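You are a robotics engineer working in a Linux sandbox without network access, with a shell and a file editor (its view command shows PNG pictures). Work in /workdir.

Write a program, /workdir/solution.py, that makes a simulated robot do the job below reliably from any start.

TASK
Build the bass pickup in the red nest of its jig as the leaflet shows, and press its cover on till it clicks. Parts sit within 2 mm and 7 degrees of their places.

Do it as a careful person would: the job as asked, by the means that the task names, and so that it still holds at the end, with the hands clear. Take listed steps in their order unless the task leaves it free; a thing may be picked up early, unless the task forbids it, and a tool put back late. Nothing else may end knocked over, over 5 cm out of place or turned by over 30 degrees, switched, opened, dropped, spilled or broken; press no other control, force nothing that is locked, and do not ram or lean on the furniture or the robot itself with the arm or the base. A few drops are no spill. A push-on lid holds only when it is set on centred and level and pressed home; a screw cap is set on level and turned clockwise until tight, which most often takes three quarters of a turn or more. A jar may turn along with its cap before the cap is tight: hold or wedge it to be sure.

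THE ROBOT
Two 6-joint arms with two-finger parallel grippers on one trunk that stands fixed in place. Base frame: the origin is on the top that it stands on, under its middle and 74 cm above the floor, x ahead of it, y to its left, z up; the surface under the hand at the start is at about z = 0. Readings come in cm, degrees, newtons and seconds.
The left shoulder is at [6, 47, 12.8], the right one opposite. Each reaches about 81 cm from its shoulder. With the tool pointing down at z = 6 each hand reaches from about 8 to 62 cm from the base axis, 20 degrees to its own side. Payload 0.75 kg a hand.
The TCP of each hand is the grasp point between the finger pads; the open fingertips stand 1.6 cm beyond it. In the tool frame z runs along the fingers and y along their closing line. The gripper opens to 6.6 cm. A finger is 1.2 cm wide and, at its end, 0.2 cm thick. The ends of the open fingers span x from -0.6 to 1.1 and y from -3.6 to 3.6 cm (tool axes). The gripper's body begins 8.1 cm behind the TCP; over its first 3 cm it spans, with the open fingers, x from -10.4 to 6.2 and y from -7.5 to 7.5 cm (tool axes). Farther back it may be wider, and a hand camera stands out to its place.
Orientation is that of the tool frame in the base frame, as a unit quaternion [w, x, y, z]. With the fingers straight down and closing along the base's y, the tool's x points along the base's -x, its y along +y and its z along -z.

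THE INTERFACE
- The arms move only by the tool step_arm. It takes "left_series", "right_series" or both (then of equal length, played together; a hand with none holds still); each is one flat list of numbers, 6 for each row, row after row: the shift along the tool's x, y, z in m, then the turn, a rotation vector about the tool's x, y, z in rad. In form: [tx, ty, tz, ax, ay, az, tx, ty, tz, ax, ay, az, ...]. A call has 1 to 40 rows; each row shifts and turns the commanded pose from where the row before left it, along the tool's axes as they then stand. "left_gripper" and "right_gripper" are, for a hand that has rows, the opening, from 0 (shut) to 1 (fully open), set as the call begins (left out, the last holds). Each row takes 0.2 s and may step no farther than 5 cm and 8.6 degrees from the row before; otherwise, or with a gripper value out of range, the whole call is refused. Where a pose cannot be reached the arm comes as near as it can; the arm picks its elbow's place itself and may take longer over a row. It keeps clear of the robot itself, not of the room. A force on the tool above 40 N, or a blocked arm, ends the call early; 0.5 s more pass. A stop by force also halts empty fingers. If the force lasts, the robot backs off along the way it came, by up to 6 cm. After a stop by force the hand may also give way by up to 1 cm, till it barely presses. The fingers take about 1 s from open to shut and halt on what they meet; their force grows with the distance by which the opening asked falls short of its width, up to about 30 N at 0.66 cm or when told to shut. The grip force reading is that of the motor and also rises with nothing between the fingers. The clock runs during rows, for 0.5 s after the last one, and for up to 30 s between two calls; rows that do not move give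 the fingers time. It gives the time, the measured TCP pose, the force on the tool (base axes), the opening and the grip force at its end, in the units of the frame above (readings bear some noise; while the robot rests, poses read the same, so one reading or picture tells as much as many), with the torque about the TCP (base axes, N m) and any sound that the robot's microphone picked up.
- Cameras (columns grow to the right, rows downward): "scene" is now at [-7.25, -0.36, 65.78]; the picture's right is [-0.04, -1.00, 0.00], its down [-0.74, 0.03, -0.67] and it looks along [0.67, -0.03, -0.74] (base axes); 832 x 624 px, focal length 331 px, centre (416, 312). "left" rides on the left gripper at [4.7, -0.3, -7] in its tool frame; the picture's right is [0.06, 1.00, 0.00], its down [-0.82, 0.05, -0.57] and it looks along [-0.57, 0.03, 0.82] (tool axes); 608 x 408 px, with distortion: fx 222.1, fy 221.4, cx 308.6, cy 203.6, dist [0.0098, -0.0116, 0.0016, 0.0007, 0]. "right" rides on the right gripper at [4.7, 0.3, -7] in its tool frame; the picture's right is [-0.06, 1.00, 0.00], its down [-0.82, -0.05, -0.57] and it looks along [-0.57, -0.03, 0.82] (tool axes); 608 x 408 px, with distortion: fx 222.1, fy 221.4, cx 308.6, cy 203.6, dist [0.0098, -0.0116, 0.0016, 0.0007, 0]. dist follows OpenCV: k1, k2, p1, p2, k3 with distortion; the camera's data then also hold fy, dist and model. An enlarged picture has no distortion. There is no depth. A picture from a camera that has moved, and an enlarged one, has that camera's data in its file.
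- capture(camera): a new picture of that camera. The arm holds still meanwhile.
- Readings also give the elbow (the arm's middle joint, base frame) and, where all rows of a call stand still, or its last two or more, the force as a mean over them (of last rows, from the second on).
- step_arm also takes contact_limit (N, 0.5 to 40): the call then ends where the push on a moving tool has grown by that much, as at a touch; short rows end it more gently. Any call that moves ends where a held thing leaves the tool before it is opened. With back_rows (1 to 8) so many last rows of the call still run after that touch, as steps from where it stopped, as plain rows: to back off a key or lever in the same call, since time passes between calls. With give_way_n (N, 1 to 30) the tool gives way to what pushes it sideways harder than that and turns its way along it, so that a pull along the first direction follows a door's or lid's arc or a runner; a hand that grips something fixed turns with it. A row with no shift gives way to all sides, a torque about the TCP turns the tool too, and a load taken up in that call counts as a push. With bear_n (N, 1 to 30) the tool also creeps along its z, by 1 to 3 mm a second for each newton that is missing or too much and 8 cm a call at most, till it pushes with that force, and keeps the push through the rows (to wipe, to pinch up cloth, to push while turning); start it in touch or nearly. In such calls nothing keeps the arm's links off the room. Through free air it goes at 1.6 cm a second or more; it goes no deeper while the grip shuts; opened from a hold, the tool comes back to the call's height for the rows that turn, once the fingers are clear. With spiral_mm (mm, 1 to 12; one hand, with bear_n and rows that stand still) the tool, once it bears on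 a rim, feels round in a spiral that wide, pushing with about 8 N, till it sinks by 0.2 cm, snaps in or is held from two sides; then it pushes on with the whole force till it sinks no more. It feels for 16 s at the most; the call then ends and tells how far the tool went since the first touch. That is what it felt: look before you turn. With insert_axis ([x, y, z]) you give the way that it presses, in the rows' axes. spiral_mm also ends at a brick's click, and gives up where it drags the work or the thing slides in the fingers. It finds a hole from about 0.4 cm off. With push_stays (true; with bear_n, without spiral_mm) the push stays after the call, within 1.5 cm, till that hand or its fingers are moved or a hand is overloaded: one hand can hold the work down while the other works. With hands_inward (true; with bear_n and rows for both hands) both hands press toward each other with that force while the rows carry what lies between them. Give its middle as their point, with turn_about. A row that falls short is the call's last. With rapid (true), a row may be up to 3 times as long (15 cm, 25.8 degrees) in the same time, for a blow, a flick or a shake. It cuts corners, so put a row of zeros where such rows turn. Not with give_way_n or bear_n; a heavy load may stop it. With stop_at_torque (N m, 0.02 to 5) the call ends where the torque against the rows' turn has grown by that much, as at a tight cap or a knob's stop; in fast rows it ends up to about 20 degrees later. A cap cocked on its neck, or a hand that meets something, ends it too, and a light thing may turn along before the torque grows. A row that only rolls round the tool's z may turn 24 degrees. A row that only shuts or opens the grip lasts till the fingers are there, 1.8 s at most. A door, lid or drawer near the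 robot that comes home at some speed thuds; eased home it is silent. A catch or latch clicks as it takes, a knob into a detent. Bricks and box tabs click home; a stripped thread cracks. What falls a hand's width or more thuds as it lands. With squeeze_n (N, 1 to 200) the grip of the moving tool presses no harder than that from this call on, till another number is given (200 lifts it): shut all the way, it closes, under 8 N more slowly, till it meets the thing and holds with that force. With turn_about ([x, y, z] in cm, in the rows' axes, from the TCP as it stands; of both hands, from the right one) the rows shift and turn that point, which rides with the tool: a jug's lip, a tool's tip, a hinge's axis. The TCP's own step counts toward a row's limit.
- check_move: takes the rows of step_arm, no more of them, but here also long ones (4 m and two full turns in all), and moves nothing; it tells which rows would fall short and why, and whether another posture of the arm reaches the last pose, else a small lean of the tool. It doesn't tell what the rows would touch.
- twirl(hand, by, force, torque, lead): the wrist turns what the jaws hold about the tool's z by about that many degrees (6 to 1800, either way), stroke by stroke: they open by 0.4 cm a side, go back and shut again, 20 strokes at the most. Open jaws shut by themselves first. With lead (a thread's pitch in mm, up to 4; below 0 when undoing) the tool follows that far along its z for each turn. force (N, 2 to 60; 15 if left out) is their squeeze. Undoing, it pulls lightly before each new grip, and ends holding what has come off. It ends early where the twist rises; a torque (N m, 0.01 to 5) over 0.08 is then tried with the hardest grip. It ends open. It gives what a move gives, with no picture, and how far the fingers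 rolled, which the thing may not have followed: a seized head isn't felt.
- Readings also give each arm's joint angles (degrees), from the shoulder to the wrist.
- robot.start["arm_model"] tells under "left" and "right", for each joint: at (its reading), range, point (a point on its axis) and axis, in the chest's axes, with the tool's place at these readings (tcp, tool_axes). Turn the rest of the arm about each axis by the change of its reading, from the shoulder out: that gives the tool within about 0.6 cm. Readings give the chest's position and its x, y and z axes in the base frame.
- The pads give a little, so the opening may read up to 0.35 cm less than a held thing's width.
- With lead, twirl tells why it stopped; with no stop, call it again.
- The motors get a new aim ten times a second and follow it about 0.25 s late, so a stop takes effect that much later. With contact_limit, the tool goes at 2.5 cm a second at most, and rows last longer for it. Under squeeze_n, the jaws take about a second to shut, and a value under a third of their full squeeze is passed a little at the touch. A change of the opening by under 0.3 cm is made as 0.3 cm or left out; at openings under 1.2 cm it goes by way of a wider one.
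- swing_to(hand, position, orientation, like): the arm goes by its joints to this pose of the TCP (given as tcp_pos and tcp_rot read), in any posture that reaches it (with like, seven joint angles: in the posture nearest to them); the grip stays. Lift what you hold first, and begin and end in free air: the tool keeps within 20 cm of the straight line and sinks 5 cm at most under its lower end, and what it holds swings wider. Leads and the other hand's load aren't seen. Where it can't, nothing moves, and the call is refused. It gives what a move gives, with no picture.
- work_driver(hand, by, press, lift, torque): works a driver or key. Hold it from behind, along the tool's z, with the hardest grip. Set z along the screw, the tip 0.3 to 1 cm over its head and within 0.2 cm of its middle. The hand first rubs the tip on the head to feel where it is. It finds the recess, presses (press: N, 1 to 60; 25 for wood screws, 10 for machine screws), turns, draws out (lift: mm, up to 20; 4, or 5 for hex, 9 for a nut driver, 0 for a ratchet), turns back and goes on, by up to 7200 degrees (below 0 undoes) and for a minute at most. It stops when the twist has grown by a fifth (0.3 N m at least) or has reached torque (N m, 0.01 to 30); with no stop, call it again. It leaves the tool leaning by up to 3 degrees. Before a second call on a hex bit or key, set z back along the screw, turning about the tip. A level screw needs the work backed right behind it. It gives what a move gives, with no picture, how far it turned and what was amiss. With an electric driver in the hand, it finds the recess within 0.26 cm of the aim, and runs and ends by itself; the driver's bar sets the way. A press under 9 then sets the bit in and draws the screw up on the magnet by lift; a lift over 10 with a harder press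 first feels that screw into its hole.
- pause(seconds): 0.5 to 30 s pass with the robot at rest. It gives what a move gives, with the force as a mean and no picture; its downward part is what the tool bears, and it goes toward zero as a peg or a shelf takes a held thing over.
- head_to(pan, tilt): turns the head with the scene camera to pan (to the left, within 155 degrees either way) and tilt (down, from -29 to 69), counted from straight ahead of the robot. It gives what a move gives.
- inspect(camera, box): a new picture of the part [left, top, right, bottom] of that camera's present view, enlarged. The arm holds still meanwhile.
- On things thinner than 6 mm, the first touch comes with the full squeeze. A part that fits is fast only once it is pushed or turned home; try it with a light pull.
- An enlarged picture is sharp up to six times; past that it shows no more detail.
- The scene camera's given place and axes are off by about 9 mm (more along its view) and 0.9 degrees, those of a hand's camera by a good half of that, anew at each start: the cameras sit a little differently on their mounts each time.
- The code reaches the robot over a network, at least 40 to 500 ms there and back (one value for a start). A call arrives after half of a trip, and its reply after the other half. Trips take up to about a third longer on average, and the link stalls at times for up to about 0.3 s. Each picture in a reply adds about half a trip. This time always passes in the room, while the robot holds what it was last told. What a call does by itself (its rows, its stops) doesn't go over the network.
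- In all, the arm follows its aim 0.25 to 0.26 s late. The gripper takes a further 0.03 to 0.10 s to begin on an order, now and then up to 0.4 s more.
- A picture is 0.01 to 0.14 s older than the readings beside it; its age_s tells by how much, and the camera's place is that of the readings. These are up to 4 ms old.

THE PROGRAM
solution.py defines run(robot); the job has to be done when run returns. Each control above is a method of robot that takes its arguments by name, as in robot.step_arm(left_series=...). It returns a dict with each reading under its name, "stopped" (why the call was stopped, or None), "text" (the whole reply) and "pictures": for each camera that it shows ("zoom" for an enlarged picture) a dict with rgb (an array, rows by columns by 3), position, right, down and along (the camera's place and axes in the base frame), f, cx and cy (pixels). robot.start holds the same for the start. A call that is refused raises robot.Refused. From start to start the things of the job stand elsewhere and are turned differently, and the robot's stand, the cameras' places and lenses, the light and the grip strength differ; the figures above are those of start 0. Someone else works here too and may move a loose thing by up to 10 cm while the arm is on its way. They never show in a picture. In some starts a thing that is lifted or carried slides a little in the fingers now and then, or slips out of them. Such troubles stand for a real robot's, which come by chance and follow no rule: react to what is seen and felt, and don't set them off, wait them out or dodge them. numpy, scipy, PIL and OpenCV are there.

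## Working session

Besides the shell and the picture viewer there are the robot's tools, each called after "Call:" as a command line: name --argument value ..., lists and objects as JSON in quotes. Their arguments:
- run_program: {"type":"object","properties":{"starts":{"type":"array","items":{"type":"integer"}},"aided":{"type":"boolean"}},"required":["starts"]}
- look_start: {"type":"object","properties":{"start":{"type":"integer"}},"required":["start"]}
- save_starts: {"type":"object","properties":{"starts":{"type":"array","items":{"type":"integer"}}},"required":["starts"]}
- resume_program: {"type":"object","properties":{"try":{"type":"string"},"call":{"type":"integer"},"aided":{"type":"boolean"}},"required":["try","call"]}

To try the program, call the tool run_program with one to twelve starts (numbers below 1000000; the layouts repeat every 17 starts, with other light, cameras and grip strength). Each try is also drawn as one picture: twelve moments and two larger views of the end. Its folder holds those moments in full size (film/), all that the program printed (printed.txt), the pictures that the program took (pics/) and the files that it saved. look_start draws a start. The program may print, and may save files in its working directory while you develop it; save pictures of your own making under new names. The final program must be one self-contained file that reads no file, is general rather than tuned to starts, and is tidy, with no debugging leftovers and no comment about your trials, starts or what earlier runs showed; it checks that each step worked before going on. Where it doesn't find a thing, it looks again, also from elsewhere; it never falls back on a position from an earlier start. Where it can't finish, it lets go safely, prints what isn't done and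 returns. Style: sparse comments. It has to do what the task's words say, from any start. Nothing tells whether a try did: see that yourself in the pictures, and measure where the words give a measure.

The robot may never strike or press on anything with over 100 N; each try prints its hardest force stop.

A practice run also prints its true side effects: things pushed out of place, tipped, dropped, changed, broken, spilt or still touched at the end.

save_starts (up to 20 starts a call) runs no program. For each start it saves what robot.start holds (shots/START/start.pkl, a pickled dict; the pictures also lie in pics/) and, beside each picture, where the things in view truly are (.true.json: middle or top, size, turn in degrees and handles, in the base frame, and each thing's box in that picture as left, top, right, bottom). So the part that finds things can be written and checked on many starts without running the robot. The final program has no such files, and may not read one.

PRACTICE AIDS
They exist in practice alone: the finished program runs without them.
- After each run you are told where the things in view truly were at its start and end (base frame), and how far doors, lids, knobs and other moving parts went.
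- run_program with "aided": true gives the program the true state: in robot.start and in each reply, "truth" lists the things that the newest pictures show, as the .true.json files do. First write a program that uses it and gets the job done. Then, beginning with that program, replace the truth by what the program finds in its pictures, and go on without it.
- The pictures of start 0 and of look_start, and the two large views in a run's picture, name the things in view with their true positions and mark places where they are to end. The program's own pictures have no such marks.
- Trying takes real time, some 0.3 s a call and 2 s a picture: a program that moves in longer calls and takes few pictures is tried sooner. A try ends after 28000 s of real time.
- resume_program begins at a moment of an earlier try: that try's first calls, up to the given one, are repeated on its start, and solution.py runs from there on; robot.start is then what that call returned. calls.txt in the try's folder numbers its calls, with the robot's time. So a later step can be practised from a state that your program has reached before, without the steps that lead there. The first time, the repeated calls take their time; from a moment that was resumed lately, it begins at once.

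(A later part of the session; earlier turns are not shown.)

View /workdir/v/a.png

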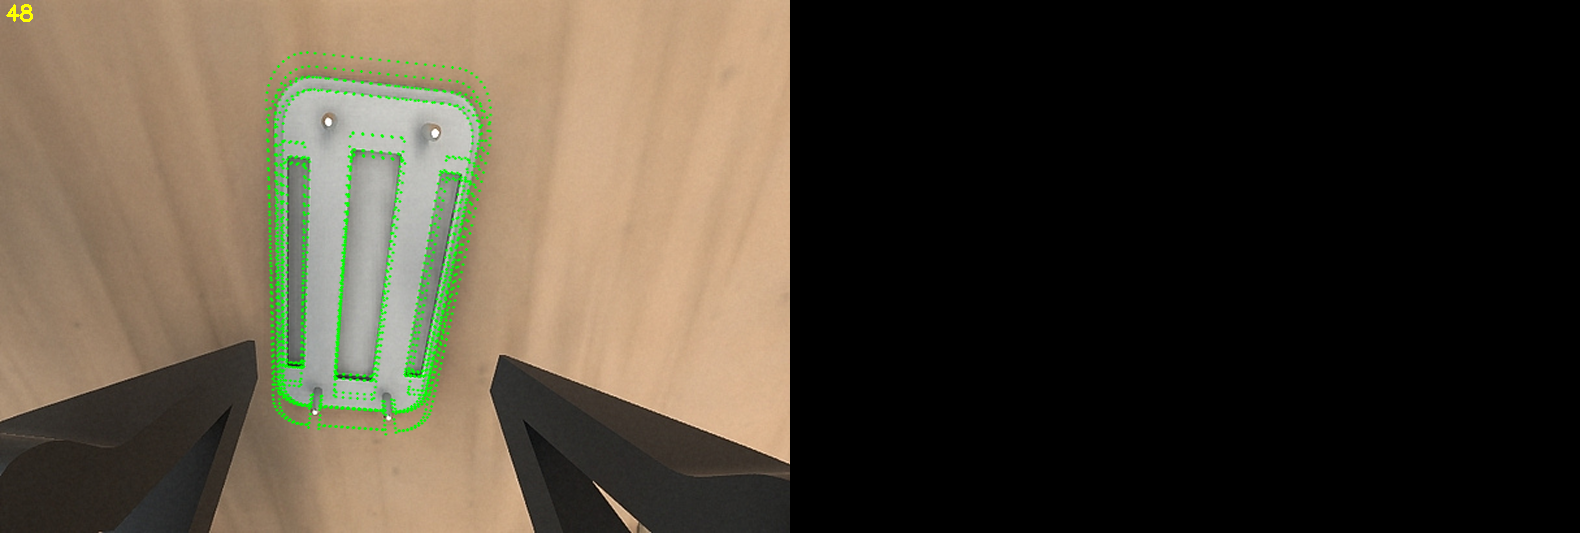

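```bash
cd /workdir; ls; wc -l src/*.py; cat build.py; cat src/g_rig.py
```

```text
ba.py
build.py
c_models_old.py
c_models_param.py
cal.pkl
ck.py
d1.py
d10.py
d11.py
d12.py
d13.py
d14.py
d15.py
d16.py
d2.py
d3.py
d4.py
d5.py
d6.py
d7.py
d8.py
d9.py
dp.py
dr1.py
dr2.pkl
dr2.py
dr3.py
dr4.py
dr5.py
dr6.py
dr7.py
dr8.py
dr9.py
e_1.py
e_2.py
e_3.py
ed.py
fing.pkl
fl.py
geo.py
ih.pkl
ih.py
ih0.py
ih2.py
jigfit.pkl
jt.py
kin.py
ld.py
li.py
mem.py
names.py
o1.txt
o2.txt
o3.txt
o4.txt
o5.txt
par.pkl
pics
pl.py
q1.py
q10.py
q11.py
q12.py
q2.py
q3.py
q4.py
q5.py
q6.py
q7.py
q8.py
q9.py
rp.py
runs
shots
solution.py
src
src_ctx4
src_ctx5
src_ctx6
src_ctx7
src_ctx8
src_ctx9
src_ctx9b
src_old
st.py
start0
sv.py
sv2.py
sv3.py
t1.py
t10.py
t2.py
t3.py
t4.py
t5.py
t6.py
t7.py
t8.py
t9.py
tl.py
tl.txt
v
vf.py
   116 src/a_geom.py
   125 src/b_shape.py
   130 src/c_models.py
   274 src/d_vision.py
    21 src/dev.py
    24 src/dev2.py
    16 src/dev3.py
    10 src/e1.py
    42 src/e2.py
    35 src/e3.py
    42 src/e4.py
    14 src/e5.py
    12 src/e6.py
    30 src/e7.py
    12 src/e8.py
    57 src/e_kin.py
    26 src/exp_base.py
   251 src/f_arm.py
    83 src/g_rig.py
   309 src/h_survey.py
   182 src/i_plan.py
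   405 src/j_bench.py
   316 src/k_job.py
  2532 total
import glob,sys,re
final=len(sys.argv)>1 and sys.argv[1]=='final'
src=''.join(open(f).read() for f in sorted(glob.glob('/workdir/src/[a-z]_*.py')))
if final:
    src=''.join(l for l in src.splitlines(True) if not l.rstrip().endswith('#DEV'))
    src=re.sub(r'\n+(# -{20})',r'\n\n\n\1',src)
    src=re.sub(r'\n{4,}','\n\n\n',src).rstrip()+'\n'
else:
    src+=open('/workdir/src/dev.py').read()+open('/workdir/src/dev2.py').read()
    for f in sys.argv[1:]: src+=open(f).read()
open('/workdir/solution.py','w').write(src)
compile(src,'solution.py','exec'); print(len(src.splitlines()),'lines')

# ---------------------------------------------------------------- calibration from what the cameras see

class Head:
    """The scene camera, whose given pose has six errors."""

    def __init__(self):
        self.errors, self.doubt = np.zeros(6), spread(1.0, 1.0, 1.0, 1.0)

    def camera(self, given):
        return nudge(given, self.errors)

    def sensitivity(self, given, point):
        return lever(point - given[:3, 3])


class Thing:
    """Something that stands still: its pose, and what was believed of it before the cameras measured it."""

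    def __init__(self, shape, T, doubt, relayed=False):
        self.shape, self.T, self.prior, self.doubt, self.relayed = shape, T, T, doubt, relayed


class Rig:
    """Finds the errors of the arms and cameras, and the poses of things, that best explain all sightings."""
    FLOOR = spread(0.025, 0.03, 0.2, 0.08)

    def __init__(self, eyes):
        self.eyes, self.things, self.sightings = eyes, [], []
        self.slots, self.size = {}, 0
        for eye in eyes:
            self.enter(eye, len(eye.errors))
        self.solve()

    def enter(self, item, count):
        self.slots[item] = np.arange(self.size, self.size + count)
        self.size += count

    def doubt(self, eye, state, thing):
        """Covariance of the thing's pose as this eye will see it."""
        J, slots = eye.sensitivity(state, thing.T[:3, 3]), self.slots[eye]
        if thing in self.slots:
            J, slots = np.c_[J, -np.eye(6)], np.r_[slots, self.slots[thing]]
        own = 0 if thing in self.slots else thing.doubt
        return J @ self.covariance[np.ix_(slots, slots)] @ J.T + own + 4 * self.FLOOR

    def add(self, eye, state, view, thing, fit):
        """Takes in a sighting, and gives the thing's pose with the errors that are peculiar to this sighting."""
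        if thing not in self.slots:
            self.enter(thing, 6)
            self.things.append(thing)
        (info, pull), local = fit.softened(self.FLOOR), both(view.camera).T
        self.sightings.append((eye, state, thing, inv(view.camera) @ fit.T, local @ info @ local.T, local @ pull))
        for robust in (False, True, True):
            self.solve(robust)
        camera = eye.camera(state)
        force = fit.info @ gap(camera @ inv(view.camera) @ fit.T, thing.T) + fit.pull
        return nudge(thing.T, np.linalg.solve(fit.info + np.linalg.inv(2 * self.FLOOR), force))

    def solve(self, robust=False):
        A, b = np.zeros((self.size, self.size)), np.zeros(self.size)
        for item, slots in self.slots.items():
            hold = np.linalg.inv(item.doubt)
            A[np.ix_(slots, slots)] += hold
            b[slots] += hold @ (-item.errors if item in self.eyes else gap(item.prior, item.T))
        for eye, state, thing, seen, info, pull in self.sightings:
            camera = eye.camera(state)
            T, R = camera @ seen, both(camera)
            info = R @ info @ R.T
            force = info @ gap(T, thing.T) + R @ pull
            misfit = force @ np.linalg.solve(info + np.eye(6), force)
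            weight = 1 / (1 + misfit / 15) if robust else 1.0
            J = np.c_[-eye.sensitivity(state, T[:3, 3]), np.eye(6)]
            slots = np.r_[self.slots[eye], self.slots[thing]]
            A[np.ix_(slots, slots)] += weight * J.T @ info @ J
            b[slots] += weight * J.T @ force
        self.covariance = np.linalg.inv(A)
        step = self.covariance @ b
        for eye in self.eyes:
            eye.errors = eye.errors + step[self.slots[eye]]
        for thing in self.things:
            thing.T = nudge(thing.T, step[self.slots[thing]])
```

```bash
cd /workdir; cat src/a_geom.py src/b_shape.py src/c_models.py
```

```text
"""Builds the bass pickup in the red nest of its jig. Lengths are in cm, angles in radians."""
import contextlib
import copy
import functools
import itertools

import cv2
import numpy as np
from scipy.spatial.transform import Rotation

DEG = np.pi / 180
UP = np.array([0.0, 0.0, 1.0])
HERE = np.eye(4)
SIDES = (-1, 1)


# ---------------------------------------------------------------- rigid poses

def rot(v):
    return cv2.Rodrigues(np.asarray(v, float))[0]


def rotvec(R):
    return Rotation.from_matrix(R[:3, :3]).as_rotvec()


def about_y(a):
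    return np.array([[np.cos(a), 0, np.sin(a)], [0, 1, 0], [-np.sin(a), 0, np.cos(a)]])


def about_z(a):
    return np.array([[np.cos(a), -np.sin(a), 0], [np.sin(a), np.cos(a), 0], [0, 0, 1]])


def pose(p=(0, 0, 0), R=None):
    T = np.eye(4)
    T[:3, 3] = p
    if R is not None:
        T[:3, :3] = R
    return T


def flat(x, y, z=0.0, yaw=0.0):
    return pose((x, y, z), about_z(yaw))


def inv(T):
    return pose(-T[:3, :3].T @ T[:3, 3], T[:3, :3].T)


def carry(T, P):
    return np.asarray(P, float) @ T[:3, :3].T + T[:3, 3]


def nudge(T, d):
    """Shifts T by d[:3] and turns it by d[3:] about its own origin, both in the outer frame's axes."""
    return pose(T[:3, 3] + d[:3], rot(d[3:]) @ T[:3, :3])


def gap(A, B):
    """The nudge that takes B to A."""
    return np.r_[A[:3, 3] - B[:3, 3], rotvec(A[:3, :3] @ B[:3, :3].T)]


def lever(arm):
    """Turns a nudge about one point into the same motion about a point that lies this far from it."""
    A = np.eye(6)
    A[:3, 3:] = np.cross(np.eye(3), arm).T
    return A


def both(R):
    """The rotation R as it acts on a nudge."""
    return np.kron(np.eye(2), R[:3, :3])


def lifted(T, dz, way=UP):
    return pose(T[:3, 3] + way * dz / way[2], T[:3, :3])


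def yaw_of(T):
    return np.arctan2(T[1, 0], T[0, 0])


def lean_of(T):
    return np.arccos(np.clip(T[2, 2], -1, 1))


def wrap(a, period=2 * np.pi):
    return (a + period / 2) % period - period / 2


def unit(v):
    return v / (np.linalg.norm(v, axis=-1, keepdims=True) + 1e-12)


def norm(v):
    return float(np.linalg.norm(v))


def ramp(x, low, high):
    return np.clip((x - low) / (high - low), 0, 1)


def median_line(x, y):
    """Slope and offset of the line through most of the points; all x differ."""
    dx, dy, apart = x - x[:, None], y - y[:, None], ~np.eye(len(x), dtype=bool)
    slope = np.median(np.median((dy[apart] / dx[apart]).reshape(len(x), -1), axis=1))
    return slope, np.median(y - slope * x)


def spread(xy, z, tilt, yaw):
    """Covariance of a pose from its standard deviations (cm, cm, degrees, degrees)."""
    return np.diag(np.r_[np.ones(2) * xy, z, np.ones(2) * tilt * DEG, yaw * DEG] ** 2)


# ---------------------------------------------------------------- models of the things

class Outline:
    """A rectangle with round corners, which also serves for circles."""

    def __init__(self, length, width, radius=0.0, x=0.0, y=0.0):
        self.half = np.array([length, width]) / 2 - radius
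        self.radius = radius
        self.mid = np.array([x, y])

    def distance(self, xy):
        q = np.abs(xy - self.mid) - self.half
        return np.linalg.norm(np.maximum(q, 0), axis=-1) + np.minimum(q.max(-1), 0) - self.radius

    def corners(self, count):
        a = (np.arange(4 * count) + 0.5) * np.pi / 2 / count
        n = np.c_[np.cos(a), np.sin(a)]
        return self.mid + np.sign(n) * self.half + n * self.radius, n

    def samples(self, step):
        P, N = [], []
        if self.radius > 0:
            p, n = self.corners(max(4, round(self.radius * 2.2 / step)))
            P.append(p)
            N.append(n)
        for k in (0, 1):
            if self.half[k] < 0.02:
                continue
            count = max(4, round(2 * self.half[k] / step))
            end = self.half[k] - (0.06 if self.radius == 0 else step / 2)
            for side in (-1, 1):
                p, n = np.zeros((count, 2)), np.zeros((count, 2))
                p[:, k] = np.linspace(-end, end, count)
                p[:, 1 - k] = side * (self.half[1 - k] + self.radius)
                n[:, 1 - k] = side
                P.append(p + self.mid)
                N.append(n)
        return np.vstack(P), np.vstack(N)


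def circle(radius, x=0.0, y=0.0):
    return Outline(2 * radius, 2 * radius, radius, x, y)


class Shape:
    """Sampled edges of a thing and its height map, which tells what it hides. Its origin is under its middle."""
    CELL = 0.025

    def __init__(self, name, length, width, height, step=0.2):
        self.name, self.step = name, step
        self.size = np.array([length, width, height])
        self.P, self.along, self.wall, self.facing = (np.zeros((0, 3)) for _ in range(4))
        self.weight = np.zeros(0)
        self.solids, self.ends = [], []
        self.corner = -self.size[:2] / 2 - 0.1
        axes = [np.arange(c, -c, self.CELL) + self.CELL / 2 for c in self.corner]
        self.grid = np.stack(np.meshgrid(*axes, indexing="ij"), -1)
        self.top = np.full(self.grid.shape[:2], -99.0)

    def add(self, P, along, weight, wall=0.0, facing=0.0):
        self.P = np.vstack([self.P, P])
        self.along = np.vstack([self.along, np.broadcast_to(along, P.shape)])
        self.wall = np.vstack([self.wall, np.broadcast_to(wall, P.shape)])
        self.facing = np.vstack([self.facing, np.broadcast_to(facing, P.shape)])
        self.weight = np.r_[self.weight, np.full(len(P), weight)]

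    def edge(self, outline, z, weight=1.0, wall=0.0, keep=None):
        """A level edge; wall is the height of the face that rises from it, or below zero hangs from it."""
        p, n = outline.samples(self.step)
        if keep is not None:
            p, n = p[keep(p)], n[keep(p)]
        if weight > 0:
            self.add(np.c_[p, np.full(len(p), z)], np.c_[-n[:, 1], n[:, 0], np.zeros(len(p))], weight, UP * wall)

    def uprights(self, outline, z0, z1, weight=1.0):
        """Sharp upright edges, or the lines where round walls turn out of view."""
        p, n = outline.corners(9 if outline.radius > 0 else 1)
        for z in np.linspace(z0 + 0.08, z1 - 0.08, max(2, round((z1 - z0) / self.step))):
            self.add(np.c_[p, np.full(len(p), z)], UP, weight, facing=np.c_[n, np.zeros(len(p))] * (outline.radius > 0))

    def fill(self, outline, z, margin=-0.025):
        self.top[outline.distance(self.grid) < margin] = z

    def block(self, outline, z0, z1, rim=1.0, foot=1.0):
        self.solids.append((outline, z1))
        self.fill(outline, z1)
        self.edge(outline, z1, rim, (z0 - z1) * (foot > 0))
        self.edge(outline, z0, foot, z1 - z0)

    def pocket(self, outline, z0, z1, rim=1.0, foot=1.0):
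        self.fill(outline, z0, 0.025)
        self.edge(outline, z1, rim)
        self.edge(outline, z0, foot, z1 - z0)

    def distance(self, P):
        """How far points (in this thing's frame) are from its bulk; below zero inside it."""
        return np.min([np.maximum(outline.distance(P[..., :2]), np.abs(P[..., 2] - top / 2) - top / 2)
                       for outline, top in self.solids], 0)

    def hull(self, step=1.0):
        """Points round the foot and the top of each of its solids."""
        rings = [np.vstack([outline.samples(step)[0], outline.corners(1)[0]]) for outline, _ in self.solids]
        return [np.vstack([np.c_[ring, np.full(len(ring), z)] for z in (0, top)])
                for ring, (_, top) in zip(rings, self.solids)]

    def height_at(self, P):
        cell = np.clip(((P[..., :2] - self.corner) / self.CELL).astype(int), 0, np.array(self.top.shape) - 1)
        return self.top[cell[..., 0], cell[..., 1]]

    def hides(self, P, eye):
        """Which points (in this thing's frame) it hides from the eye."""
        ray = eye - P
        ray[np.abs(ray) < 1e-9] = 1e-9
        low = (np.r_[self.corner, 0] - P) / ray
        high = (np.r_[-self.corner, self.size[2]] - P) / ray
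        enter = np.maximum(np.minimum(low, high).max(1), 0)
        leave = np.minimum(np.maximum(low, high).min(1), 1)
        hidden = np.zeros(len(P), bool)
        i = np.flatnonzero(leave > enter)
        t = enter[i, None] + (leave - enter)[i, None] * np.linspace(0.015, 1, 28) ** 1.4
        Q = P[i, None] + ray[i, None] * t[..., None]
        hidden[i] = (self.height_at(Q) > Q[..., 2] + 0.01).any(1)
        return hidden


PLATE_TOP, NEST_FLOOR, NEST_TOP = 0.76, 1.38, 1.71
FLANGE, GROOVE_FLOOR, BASE_TOP, PIN_TOP = 0.24, 0.25, 0.55, 1.9
BAR_HEIGHT, COIL_HEIGHT, POLE_HEIGHT, COVER_HEIGHT = 0.9, 1.2, 2.1, 2.3
POLE_RADIUS, ROW, SIDE_GROOVE = 0.475, 1.2, 1.99
HOLES = (-2.85, -0.95, 0.95, 2.85)


def jig_shape():
    s = Shape("jig", 14.93, 9.1, NEST_TOP, 0.25)
    s.block(Outline(14.93, 9.1, 0.77), 0, PLATE_TOP, foot=0)
    outer, inner, floor = Outline(10.21, 5.99), Outline(9.66, 5.45), Outline(8, 5.4)
    s.fill(outer, NEST_TOP)
    s.fill(inner, NEST_FLOOR, 0.025)
    s.fill(Outline(4.42, 7), PLATE_TOP, 0.025)
    s.fill(floor, NEST_FLOOR)
    for outline, low, high, keep in ((outer, PLATE_TOP, NEST_TOP, lambda p: np.abs(p[:, 0]) > 2.35),
                                     (inner, NEST_FLOOR, NEST_TOP, lambda p: np.abs(p[:, 0]) > 2.35),
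                                     (floor, PLATE_TOP, NEST_FLOOR, lambda p: np.abs(p[:, 0]) < 2.0)):
        s.edge(outline, high, keep=keep)
        s.edge(outline, low, 0.6, high - low, keep)
    s.uprights(outer, PLATE_TOP, NEST_TOP)
    s.solids.append((floor, NEST_FLOOR))
    for x in SIDES:
        s.solids.append((Outline(2.9, 6.0, 0, 3.66 * x), NEST_TOP))
        for y in SIDES:
            s.edge(circle(0.36, 6.415 * x, 3.607 * y), PLATE_TOP + 0.03, 0.4)
            s.add(np.array([[2.21 * x, v * y, NEST_TOP] for v in (2.8, 2.86, 2.92)]), [0, 1, 0], 1.0)
    return s


def rack_shape():
    s = Shape("rack", 15.95, 8.45, 1.4, 0.25)
    s.block(Outline(15.94, 8.44, 0.5), 0, 1.4, rim=0.6, foot=0)
    for x in (-6, -2, 2, 6):
        for y in SIDES:
            s.edge(circle(0.515, x, 2.25 * y), 1.4)
    return s


def rest_shape():
    s = Shape("rest", 6.8, 4.3, 1.0)
    s.block(Outline(5.2, 1.2), 0, 0.2, foot=0)
    for x in SIDES:
        s.block(Outline(0.8, 4.3, 0, 3.0 * x), 0, 1.0, foot=0.6)
    return s


def base_shape():
    s = Shape("base plate", 9.5, 5.28, PIN_TOP)
    s.block(Outline(9.48, 5.26, 1.0), 0, FLANGE, foot=0)
    s.block(Outline(9.0, 4.77, 0.82), FLANGE, BASE_TOP, rim=0.7, foot=0.4)
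    s.pocket(Outline(6.69, 1.28), GROOVE_FLOOR, BASE_TOP, foot=0.5)
    for y in SIDES:
        s.pocket(Outline(6.09, 0.575, 0, 0, SIDE_GROOVE * y), GROOVE_FLOOR, BASE_TOP, foot=0.5)
        for x in SIDES:
            pin = circle(0.16, 3.9 * x, ROW * y)
            s.fill(pin, 1.85)
            s.solids.append((pin, PIN_TOP))
            s.uprights(pin, BASE_TOP + 0.2, 1.65, 0.6)
    return s


def bar_shape(name, length, width, height):
    s = Shape(name, length, width, height, 0.12)
    s.block(Outline(length, width), 0, height, foot=0.6)
    s.uprights(Outline(length, width), 0, height, 0.6)
    s.ends = [(np.abs(s.along[:, 0]) < 0.5) & (s.P[:, 0] * side > 0) for side in SIDES]
    s.weight[np.any(s.ends, 0)] *= 3
    return s


def coil_shape():
    s = Shape("coil", 8.8, 2.3, COIL_HEIGHT)
    s.block(Outline(8.79, 2.3, 1.15), 0, COIL_HEIGHT, foot=0.4)
    for x in HOLES:
        s.pocket(circle(0.51, x), 0, COIL_HEIGHT, foot=0)
    for x in SIDES:
        s.pocket(circle(0.195, 3.9 * x), 0, COIL_HEIGHT, rim=0.7, foot=0)
    return s


def pole_shape():
    s = Shape("pole piece", 0.95, 0.95, POLE_HEIGHT, 0.07)
    s.solids.append((circle(POLE_RADIUS), POLE_HEIGHT))
    s.fill(circle(POLE_RADIUS), POLE_HEIGHT - 0.1)
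    s.fill(circle(0.39), POLE_HEIGHT)
    s.edge(circle(0.39), POLE_HEIGHT)
    s.edge(circle(POLE_RADIUS), POLE_HEIGHT - 0.115)
    s.edge(circle(POLE_RADIUS), 0.115, 0.6, 1.9)
    s.uprights(circle(POLE_RADIUS), 0.1, POLE_HEIGHT - 0.1, 0.6)
    return s


def cover_shape():
    s = Shape("cover", 9.5, 5.3, COVER_HEIGHT)
    s.block(Outline(9.5, 5.28, 1.05), 0, COVER_HEIGHT, foot=0.5)
    s.uprights(Outline(9.5, 5.28, 1.05), 0, COVER_HEIGHT)
    for x in HOLES:
        for y in SIDES:
            s.pocket(circle(0.542, x, ROW * y), COVER_HEIGHT - 0.14, COVER_HEIGHT, foot=0)
    return s


def finger_shape(opening):
    """Silhouette lines of the fingers in the hand's frame: origin between the tips, x to the camera, z up."""
    s = Shape("fingers", 1, 1, 0.01)
    lines = (((0.5, 0, 0), (-0.5, 0, 0), 0.12, 0.88, 12), ((0.5, 0.154, 0), (0.905, 1.042, 2), 0.03, 1, 24),
             ((-0.5, 0, 0), (-1.176, 0.185, 2), 0.05, 1, 24), ((0.5, 0, 0), (0.5, 0.154, 0), 0.35, 0.65, 3))
    for y in SIDES:
        for a, b, first, last, count in lines:
            a, b = ((np.array(p) + [0, opening / 2 - 0.008, 0]) * [1, y, 1] for p in (a, b))
            s.add(a + (b - a) * np.linspace(first, last, count)[:, None], unit(b - a), 1.0)
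    return s


JIG, RACK, REST = jig_shape(), rack_shape(), rest_shape()
BASE, COIL, POLE, COVER = base_shape(), coil_shape(), pole_shape(), cover_shape()
NEST = bar_shape("nest", 10.21, 5.99, NEST_TOP)
MAGNET = bar_shape("magnet", 6.57, 1.18, BAR_HEIGHT)
SPACER = bar_shape("spacer", 5.98, 0.5, BAR_HEIGHT)



def finger_hulls(opening, heights=(0, 2, 5.5)):
    """Corners of the two fingers at some heights above their tips, in the hand's frame."""
    corners = [[x, opening / 2 + y, z] for z in heights
               for x, y in ((0.5 + 0.2 * z, 0.154 + 0.444 * z), (0.5 + 0.2 * z, 0),
                            (-0.5 - 0.34 * z, 0.09 * z), (-0.5 - 0.34 * z, 0.154 + 0.3 * z))]
    return [np.array(corners) * [1, side, 1] for side in SIDES]
```

```bash
cd /workdir; cat src/d_vision.py src/e_kin.py
```

```text
# ---------------------------------------------------------------- fitting models to pictures

class View:
    """A picture without distortion, with the pose of its camera."""

    def __init__(self, picture, camera):
        self.rgb = picture["rgb"]
        self.f = picture["f"]
        self.centre = np.array([picture["cx"], picture["cy"]]) - 0.5
        self.size = np.array(self.rgb.shape[1::-1])
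        self.camera = camera
        self.light = cv2.GaussianBlur(self.rgb.astype(np.float32) + 40, (0, 0), 0.8)
        self.free = np.ones(self.rgb.shape[:2], bool)
        self.grains = {}

    def project(self, P):
        Q = carry(inv(self.camera), P)
        return self.centre + self.f * Q[..., :2] / np.maximum(Q[..., 2:], 0.5)

    def ray(self, uv):
        xy = (np.asarray(uv) - self.centre) / self.f
        return np.concatenate([xy, np.ones_like(xy[..., :1])], -1) @ self.camera[:3, :3].T

    def on_level(self, uv, z):
        d = self.ray(uv)
        return self.camera[:3, 3] + d * (z - self.camera[2, 3]) / d[..., 2:]

    def shows(self, uv, margin=3):
        inside = ((uv > margin) & (uv < self.size - 1 - margin)).all(-1)
        u = np.clip(uv, 0, self.size - 1).astype(int)
        return inside & self.free[u[..., 1], u[..., 0]]

    def blot(self, hulls, grow=0):
        """The pixels that convex bodies cover, each given by its corner points."""
        mask = np.zeros(self.free.shape, np.uint8)
        for P in hulls:
            corners = cv2.convexHull(np.round(self.project(P)).astype(np.int32))
            cv2.fillConvexPoly(mask, corners, 1)
            if grow:
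                cv2.polylines(mask, [corners], True, 1, 2 * grow)
        return mask > 0

    def sample(self, image, uv):
        uv = uv.astype(np.float32)
        return cv2.remap(image, uv[..., 0], uv[..., 1], cv2.INTER_LINEAR, borderMode=cv2.BORDER_REPLICATE)

    def grain(self, shrink):
        """Edge directions as doubled angles, at a coarser scale."""
        if shrink not in self.grains:
            small = self.light
            if shrink > 1:
                small = cv2.resize(small, None, fx=1 / shrink, fy=1 / shrink, interpolation=cv2.INTER_AREA)
            free = cv2.resize(self.free.astype(np.float32), small.shape[1::-1], interpolation=cv2.INTER_AREA)
            self.grains[shrink] = edge_directions(small)
            self.grains[shrink][free <= 0.99] = 0
        return self.grains[shrink]


def edge_directions(light):
    doubled, energy = np.zeros((*light.shape[:2], 2), np.float32), np.full(light.shape[:2], 3 * 0.03 ** 2, np.float32)
    for colour in range(3):
        gx, gy = (cv2.Sobel(np.log(light[..., colour]), -1, k, 1 - k, scale=1 / 8) for k in (1, 0))
        doubled[..., 0] += (gx + gy) * (gx - gy)
        doubled[..., 1] += 2 * gx * gy
        energy += gx * gx + gy * gy
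    doubled /= energy[..., None]
    return cv2.GaussianBlur(doubled, (0, 0), 0.7, doubled)


def visible(view, shape, T, others=()):
    """Indices of the shape's edge samples that the view shows, with other (shape, pose) pairs in the way."""
    eye = carry(inv(T), view.camera[:3, 3])
    sight = eye - shape.P
    level = unit(sight * [1, 1, 0])
    keep = np.abs((shape.facing * level).sum(1)) < 0.088
    across = unit(np.cross(shape.along, sight))
    width = np.abs((shape.wall * across).sum(1)) * view.f / np.linalg.norm(sight, axis=1)
    # A wall that shows as a mere sliver gives one edge: its outer side.
    faces_eye = (np.cross(shape.along, UP) * sight).sum(1) > 0
    keep &= (width > 3) | np.where(faces_eye, shape.wall[:, 2] >= 0, shape.wall[:, 2] <= 0)
    keep &= np.abs((unit(sight) * shape.along).sum(1)) < 0.97
    i = np.flatnonzero(keep & view.shows(view.project(carry(T, shape.P))))
    i = i[~shape.hides(shape.P[i], eye)]
    for other, U in others:
        i = i[~other.hides(carry(inv(U) @ T, shape.P[i]), carry(inv(U), view.camera[:3, 3]))]
    return i


def in_sight(view, pieces, T, others):
    """Points, directions and weights of the edge samples that show of a rigid group of (shape, pose) pieces."""
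    placed = [(shape, T @ U) for shape, U in pieces]
    P, along, weight = [], [], []
    for k, (shape, U) in enumerate(pieces):
        i = visible(view, shape, T @ U, [*others, *placed[:k], *placed[k + 1:]])
        P.append(carry(U, shape.P[i]))
        along.append(shape.along[i] @ U[:3, :3].T)
        weight.append(shape.weight[i])
    return np.vstack(P), np.vstack(along), np.concatenate(weight)


def edge_pixels(view, T, P, along):
    uv = view.project(carry(T, P))
    t = unit(view.project(carry(T, P + 0.01 * along)) - uv)
    return uv, np.c_[-t[:, 1], t[:, 0]]


def pixel_motion(view, T, P, n):
    """How far the points' pixels move along n for a nudge of T."""
    P = carry(T, P)
    Q = carry(inv(view.camera), P)
    pull = np.c_[n, -(n * Q[:, :2]).sum(1) / Q[:, 2]] * (view.f / Q[:, 2:]) @ view.camera[:3, :3].T
    return np.c_[pull, np.cross(P - T[:3, 3], pull)]


def nearest_edges(view, uv, n, reach):
    """Offset along n to the best edge near each pixel, and how distinct that edge is (0 to 1)."""
    step = 0.5 if reach < 5 else 1.0
    s = np.arange(-reach - 2 * step, reach + 2.1 * step, step)
    line = uv[:, None] + s[None, :, None] * n[:, None]
    aside = np.c_[n[:, 1], -n[:, 0]][:, None]
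    profile = sum(view.sample(view.light, line + k * aside) for k in (-1.5, 0, 1.5)) / 3
    g = np.sqrt(((profile[:, 2:] - profile[:, :-2]) ** 2).mean(2)) / (2 * step)
    a, b, c = g[:, :-2], g[:, 1:-1], g[:, 2:]
    s = s[2:-2]
    contrast = b / profile[:, 2:-2].mean(2)
    distinct = contrast ** 2 / (contrast ** 2 + 0.018 ** 2) * ((b >= a) & (b > c))
    k = (distinct * contrast ** 0.3 * np.exp(-(s / reach) ** 2 * 1.5)).argmax(1)
    a, b, c, distinct = (m[np.arange(len(k)), k] for m in (a, b, c, distinct))
    offset = s[k] + step * np.clip(0.5 * (a - c) / np.minimum(a - 2 * b + c, -1e-9), -0.5, 0.5)
    return offset, distinct


class Fit:
    """A pose found in a picture. info and pull are what the picture alone tells of it (curvature and slope of its
    likelihood), score is the share of its edges that show, and surprise how far it lies from what was expected."""

    def __init__(self, T, count, score=0.0, info=np.zeros((6, 6)), pull=np.zeros(6), surprise=0.0):
        self.T, self.count, self.score, self.info, self.pull, self.surprise = T, count, score, info, pull, surprise
        self.merit = score * min(1, count / 30) - 0.004 * surprise

    def softened(self, floor):
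        """info and pull, if the fit as a whole may be off by an error of this covariance."""
        soften = np.linalg.inv(np.eye(6) + self.info @ floor)
        return soften @ self.info, soften @ self.pull


def refine(view, pieces, T, prior, doubt, others=(), reaches=(4, 3, 2, 2)):
    """Fits a rigid group of pieces to the picture's edges, from T on, held by a prior pose and its covariance."""
    hold = np.linalg.inv(doubt)
    for turn, reach in enumerate(reaches):
        if turn % 2 == 0:
            P, along, weight = in_sight(view, pieces, T, others)
        if len(P) < 12:
            return Fit(T, len(P))
        uv, n = edge_pixels(view, T, P, along)
        offset, distinct = nearest_edges(view, uv, n, reach)
        J = pixel_motion(view, T, P, n)
        # Neighbouring samples share their errors, so many tell little more than few.
        noise = (0.3 * reach) ** 2 * max(1.0, len(P) / 60)
        d, miss = np.zeros(6), gap(prior, T)
        for _ in range(4):
            w = weight * distinct / (1 + ((offset - J @ d) / (0.3 * reach)) ** 2) / noise
            info = (J * w[:, None]).T @ J
            d = np.linalg.solve(info + hold, J.T @ (w * offset) + hold @ miss)
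        T = nudge(T, d)
    left, miss = offset - J @ d, gap(prior, T)
    score = (weight * distinct * np.exp(-left ** 2)).sum() / weight.sum()
    return Fit(T, len(P), score, info, J.T @ (w * left), miss @ hold @ miss)


def variants(J, n, doubt, step, most=110):
    """Nudges that cover the ways in which a thing's outline may differ from the expected one, other than by a shift."""
    root = np.linalg.cholesky(doubt)
    bent = J @ root
    bent -= n @ np.linalg.lstsq(n, bent, rcond=None)[0]
    _, size, ways = np.linalg.svd(bent / np.sqrt(len(n)), full_matrices=False)
    while True:
        strides = step / np.maximum(size, 1e-6)
        grid = np.array(list(itertools.product(*(np.arange(-int(2.5 / s), int(2.5 / s) + 1) * s for s in strides))))
        grid = grid[np.linalg.norm(grid, axis=1) < 2.7]
        if len(grid) <= most:
            return grid @ ways @ root.T
        step *= 1.2


def drawn_to(view, goal, T, P, along, prior, hold, blur):
    """The pose, from T on, that takes the edge samples to pixels that are good to about blur."""
    for _ in range(3):
        uv, n = edge_pixels(view, T, P, along)
        J, miss = pixel_motion(view, T, P, n), ((goal - uv) * n).sum(1)
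        weight = 25 / blur ** 2 / len(P)
        T = nudge(T, np.linalg.solve(weight * J.T @ J + hold, weight * J.T @ miss + hold @ gap(prior, T)))
    return T


def locate(view, pieces, prior, doubt, others=(), tries=5):
    """Searches the range that the prior leaves open, then refines the best few matches."""
    P, along, weight = in_sight(view, pieces, prior, others)
    if len(P) < 12:
        return Fit(prior, len(P))
    P, along, weight = (a[::len(P) // 200 + 1] for a in (P, along, weight))
    uv, n = edge_pixels(view, prior, P, along)
    shifts = np.vstack([pixel_motion(view, prior, P, np.tile(axis, (len(P), 1))).mean(0) for axis in np.eye(2)])
    wander = np.sqrt(np.linalg.eigvalsh(shifts @ doubt @ shifts.T)[-1])
    shrink = int(np.clip(round(min(np.ptp(uv, axis=0).max() / 45, wander / 4)), 1, 6))
    reach = int(np.clip(2.7 * wander / shrink, 3, 70))
    grain = cv2.copyMakeBorder(view.grain(shrink), *[reach + 1] * 4, cv2.BORDER_CONSTANT, value=0)
    across, down = cv2.split(grain)
    span = np.arange(-reach, reach + 1) ** 2
    far = (span[:, None] + span[None]) / reach ** 2
    hold, found = np.linalg.inv(doubt), []
    for d in variants(pixel_motion(view, prior, P, n), n, doubt, 1.3 * shrink):
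        T = nudge(prior, d)
        moved, m = edge_pixels(view, T, P, along)
        moved += (uv - moved).mean(0)
        cells = np.clip(((moved + 0.5) / shrink).astype(int) + 1, 0, np.array(across.shape[::-1]) - len(far))
        total = np.zeros(far.shape, np.float32)
        for (u, v), (a, b), w in zip(cells.tolist(), m.tolist(), weight.tolist()):
            window = np.s_[v:v + len(far), u:u + len(far)]
            total += across[window] * (w * (a * a - b * b)) + down[window] * (w * 2 * a * b)
        total = total / weight.sum() - 0.04 * far - 0.002 * d @ hold @ d
        for _ in range(2):
            v, u = np.unravel_index(total.argmax(), total.shape)
            found.append((total[v, u], T, moved + np.array([u - reach, v - reach]) * shrink))
            total[max(v - 2, 0):v + 3, max(u - 2, 0):u + 3] = -1
    fits = []
    for _, T, goal in sorted(found, key=lambda item: -item[0])[:tries]:
        T = drawn_to(view, goal, T, P, along, prior, hold, shrink)
        fits.append(refine(view, pieces, T, prior, doubt, others, (2 + 2 * shrink, 2 + shrink, 3, 3, 2, 2)))
    return max(fits, key=lambda fit: fit.merit)


def end_steps(view, shape, T, others, shifts):
    """For each end of a bar that shows: its edge samples, and how much the colour changes (0 to 1) at these shifts of it."""
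    shown = visible(view, shape, T, others)
    for i in (shown[end[shown]] for end in shape.ends if end[shown].sum() > 3):
        P = (shape.P[i] + np.outer(shifts, [1, 0, 0])[:, None]).reshape(-1, 3)
        uv, n = edge_pixels(view, T, P, np.tile(shape.along[i], (len(shifts), 1)))
        inner, outer = np.log(view.sample(view.light, np.stack([uv - 2 * n, uv + 2 * n])))
        step = np.abs(inner - outer).max(1) * view.shows(uv)
        yield i, np.average((step / (step + 0.12)).reshape(len(shifts), -1), 1, shape.weight[i])


def weakest_end(view, shape, T, others):
    steps = end_steps(view, shape, T, others, np.linspace(-0.08, 0.08, 9))
    return min((step.max() for _, step in steps), default=0.3)


def locate_closely(view, shape, prior, doubt, others=()):
    """Locates one thing. A bar may match by its long edges alone, so its ends get a search of their own."""
    fit, shifts = locate(view, [(shape, HERE)], prior, doubt, others), np.linspace(-1.3, 1.3, 131)
    if not (ends := list(end_steps(view, shape, fit.T, others, shifts))):
        return fit
    way = np.r_[fit.T[:3, 0], 0, 0, 0]
    far = 0.01 * (shifts - gap(prior, fit.T) @ way) ** 2 / (way @ doubt @ way + 0.01)
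    total = np.add.outer(ends[0][1] - far, ends[-1][1] - far) - 2 * np.subtract.outer(shifts, shifts) ** 2
    P, i = shape.P.copy(), visible(view, shape, fit.T, others)
    for (end, _), best in zip(ends, np.unravel_index(total.argmax(), total.shape)):
        P[end, 0] += shifts[best]
    T = drawn_to(view, view.project(carry(fit.T, P[i])), fit.T, shape.P[i], shape.along[i], prior, np.linalg.inv(doubt), 0.5)
    return max(fit, refine(view, [(shape, HERE)], T, prior, doubt, others),
               key=lambda fit: fit.merit + 0.25 * weakest_end(view, shape, fit.T, others))


def shine_through(view, shape, T, others):
    """The share of the edges that a thing at T would hide, and that show nevertheless."""
    shown, total = 0.0, 3.0
    for k, (other, U) in enumerate(others):
        i = visible(view, other, U, others[:k] + others[k + 1:])
        i = i[shape.hides(carry(inv(T) @ U, other.P[i]), carry(inv(T), view.camera[:3, 3]))]
        if len(i):
            offset, distinct = nearest_edges(view, *edge_pixels(view, U, other.P[i], other.along[i]), 2)
            shown, total = shown + other.weight[i] @ (distinct * np.exp(-offset ** 2 / 2)), total + other.weight[i].sum()
    return shown / total

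# ---------------------------------------------------------------- the arms

class Chain:
    """An arm's kinematics. Joints: azimuth, upper arm from upright, elbow, forearm roll, wrist pitch, twist."""
    JOINTS = [0, 1, 3, 4, 5, 6]
    ROUNDING = np.r_[[0.004] * 3, [0.035 * DEG] * 9]

    def __init__(self, start, side):
        model = start["arm_model"][side]
        points = np.array([*model["point"], model["tcp"]]) + np.round(start["chest position"], 1)
        self.side, self.shoulder = side, points[1]
        self.upper, self.fore, self.hand = (norm(points[a] - points[b]) for a, b in ((1, 3), (3, 5), (5, 7)))
        q = self.inverse(pose(points[7], np.transpose(model["tool_axes"])))
        self.sense = np.sign((self.forward(q, True)[1][3:].T * np.array(model["axis"])[self.JOINTS]).sum(1)) * DEG
        self.zero = q - self.sense * np.array(model["at"])[self.JOINTS]

    def reading(self, reply):
        """The joint angles that best fit all the rounded readings."""
        q = self.zero + self.sense * np.array(reply[self.side + "_joint angles"])[self.JOINTS]
        w, x, y, z = reply[self.side + "_tcp_rot"]
        T, J = self.forward(q, True)
        miss = gap(pose(reply[self.side + "_tcp_pos"], Rotation.from_quat([x, y, z, w]).as_matrix()), T)
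        A, b = np.vstack([J, np.eye(6)]) / self.ROUNDING[:, None], np.r_[miss, np.zeros(6)] / self.ROUNDING
        return q + np.linalg.lstsq(A, b, rcond=None)[0]

    def forward(self, q, jacobian=False):
        turned = about_z(q[0])
        elbow = self.shoulder + self.upper * turned @ about_y(q[1])[:, 2]
        forearm = turned @ about_y(q[1] + q[2])
        wrist = elbow + self.fore * forearm[:, 2]
        bent = forearm @ about_z(q[3]) @ about_y(q[4])
        T = pose(wrist + self.hand * bent[:, 2], bent @ about_z(q[5]))
        if not jacobian:
            return T
        axes = np.array([UP, turned[:, 1], turned[:, 1], forearm[:, 2], bent[:, 1], bent[:, 2]])
        levers = T[:3, 3] - np.array([self.shoulder, self.shoulder, elbow, wrist, wrist, wrist])
        return T, np.c_[np.cross(axes, levers), axes].T

    def inverse(self, T):
        w = T[:3, 3] - self.hand * T[:3, 2] - self.shoulder
        bend = np.arccos(np.clip((w @ w - self.upper ** 2 - self.fore ** 2) / (2 * self.upper * self.fore), -1, 1))
        fold = np.arctan2(self.fore * np.sin(bend), self.upper + self.fore * np.cos(bend))
        azimuth, lean = np.arctan2(w[1], w[0]), np.arctan2(np.hypot(w[0], w[1]), w[2]) - fold
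        R = (about_z(azimuth) @ about_y(lean + bend)).T @ T[:3, :3]
        return np.array([azimuth, lean, bend, np.arctan2(R[1, 2], R[0, 2]), np.arccos(np.clip(R[2, 2], -1, 1)),
                         np.arctan2(R[2, 1], -R[2, 0])])


def rows_between(A, B):
    """Rows from A to B, rounded as the robot rounds them, and the pose at which they end."""
    rows = []
    for left in range(int(max(norm(B[:3, 3] - A[:3, 3]) / 4.8, norm(gap(B, A)[3:]) / (8.3 * DEG))) + 1, 0, -1):
        rest = inv(A) @ B
        rows.append(np.round(np.r_[rest[:3, 3] / 100, rotvec(rest)] / left, 4))
        A = A @ pose(rows[-1][:3] * 100, rot(rows[-1][3:]))
    return rows, A
```

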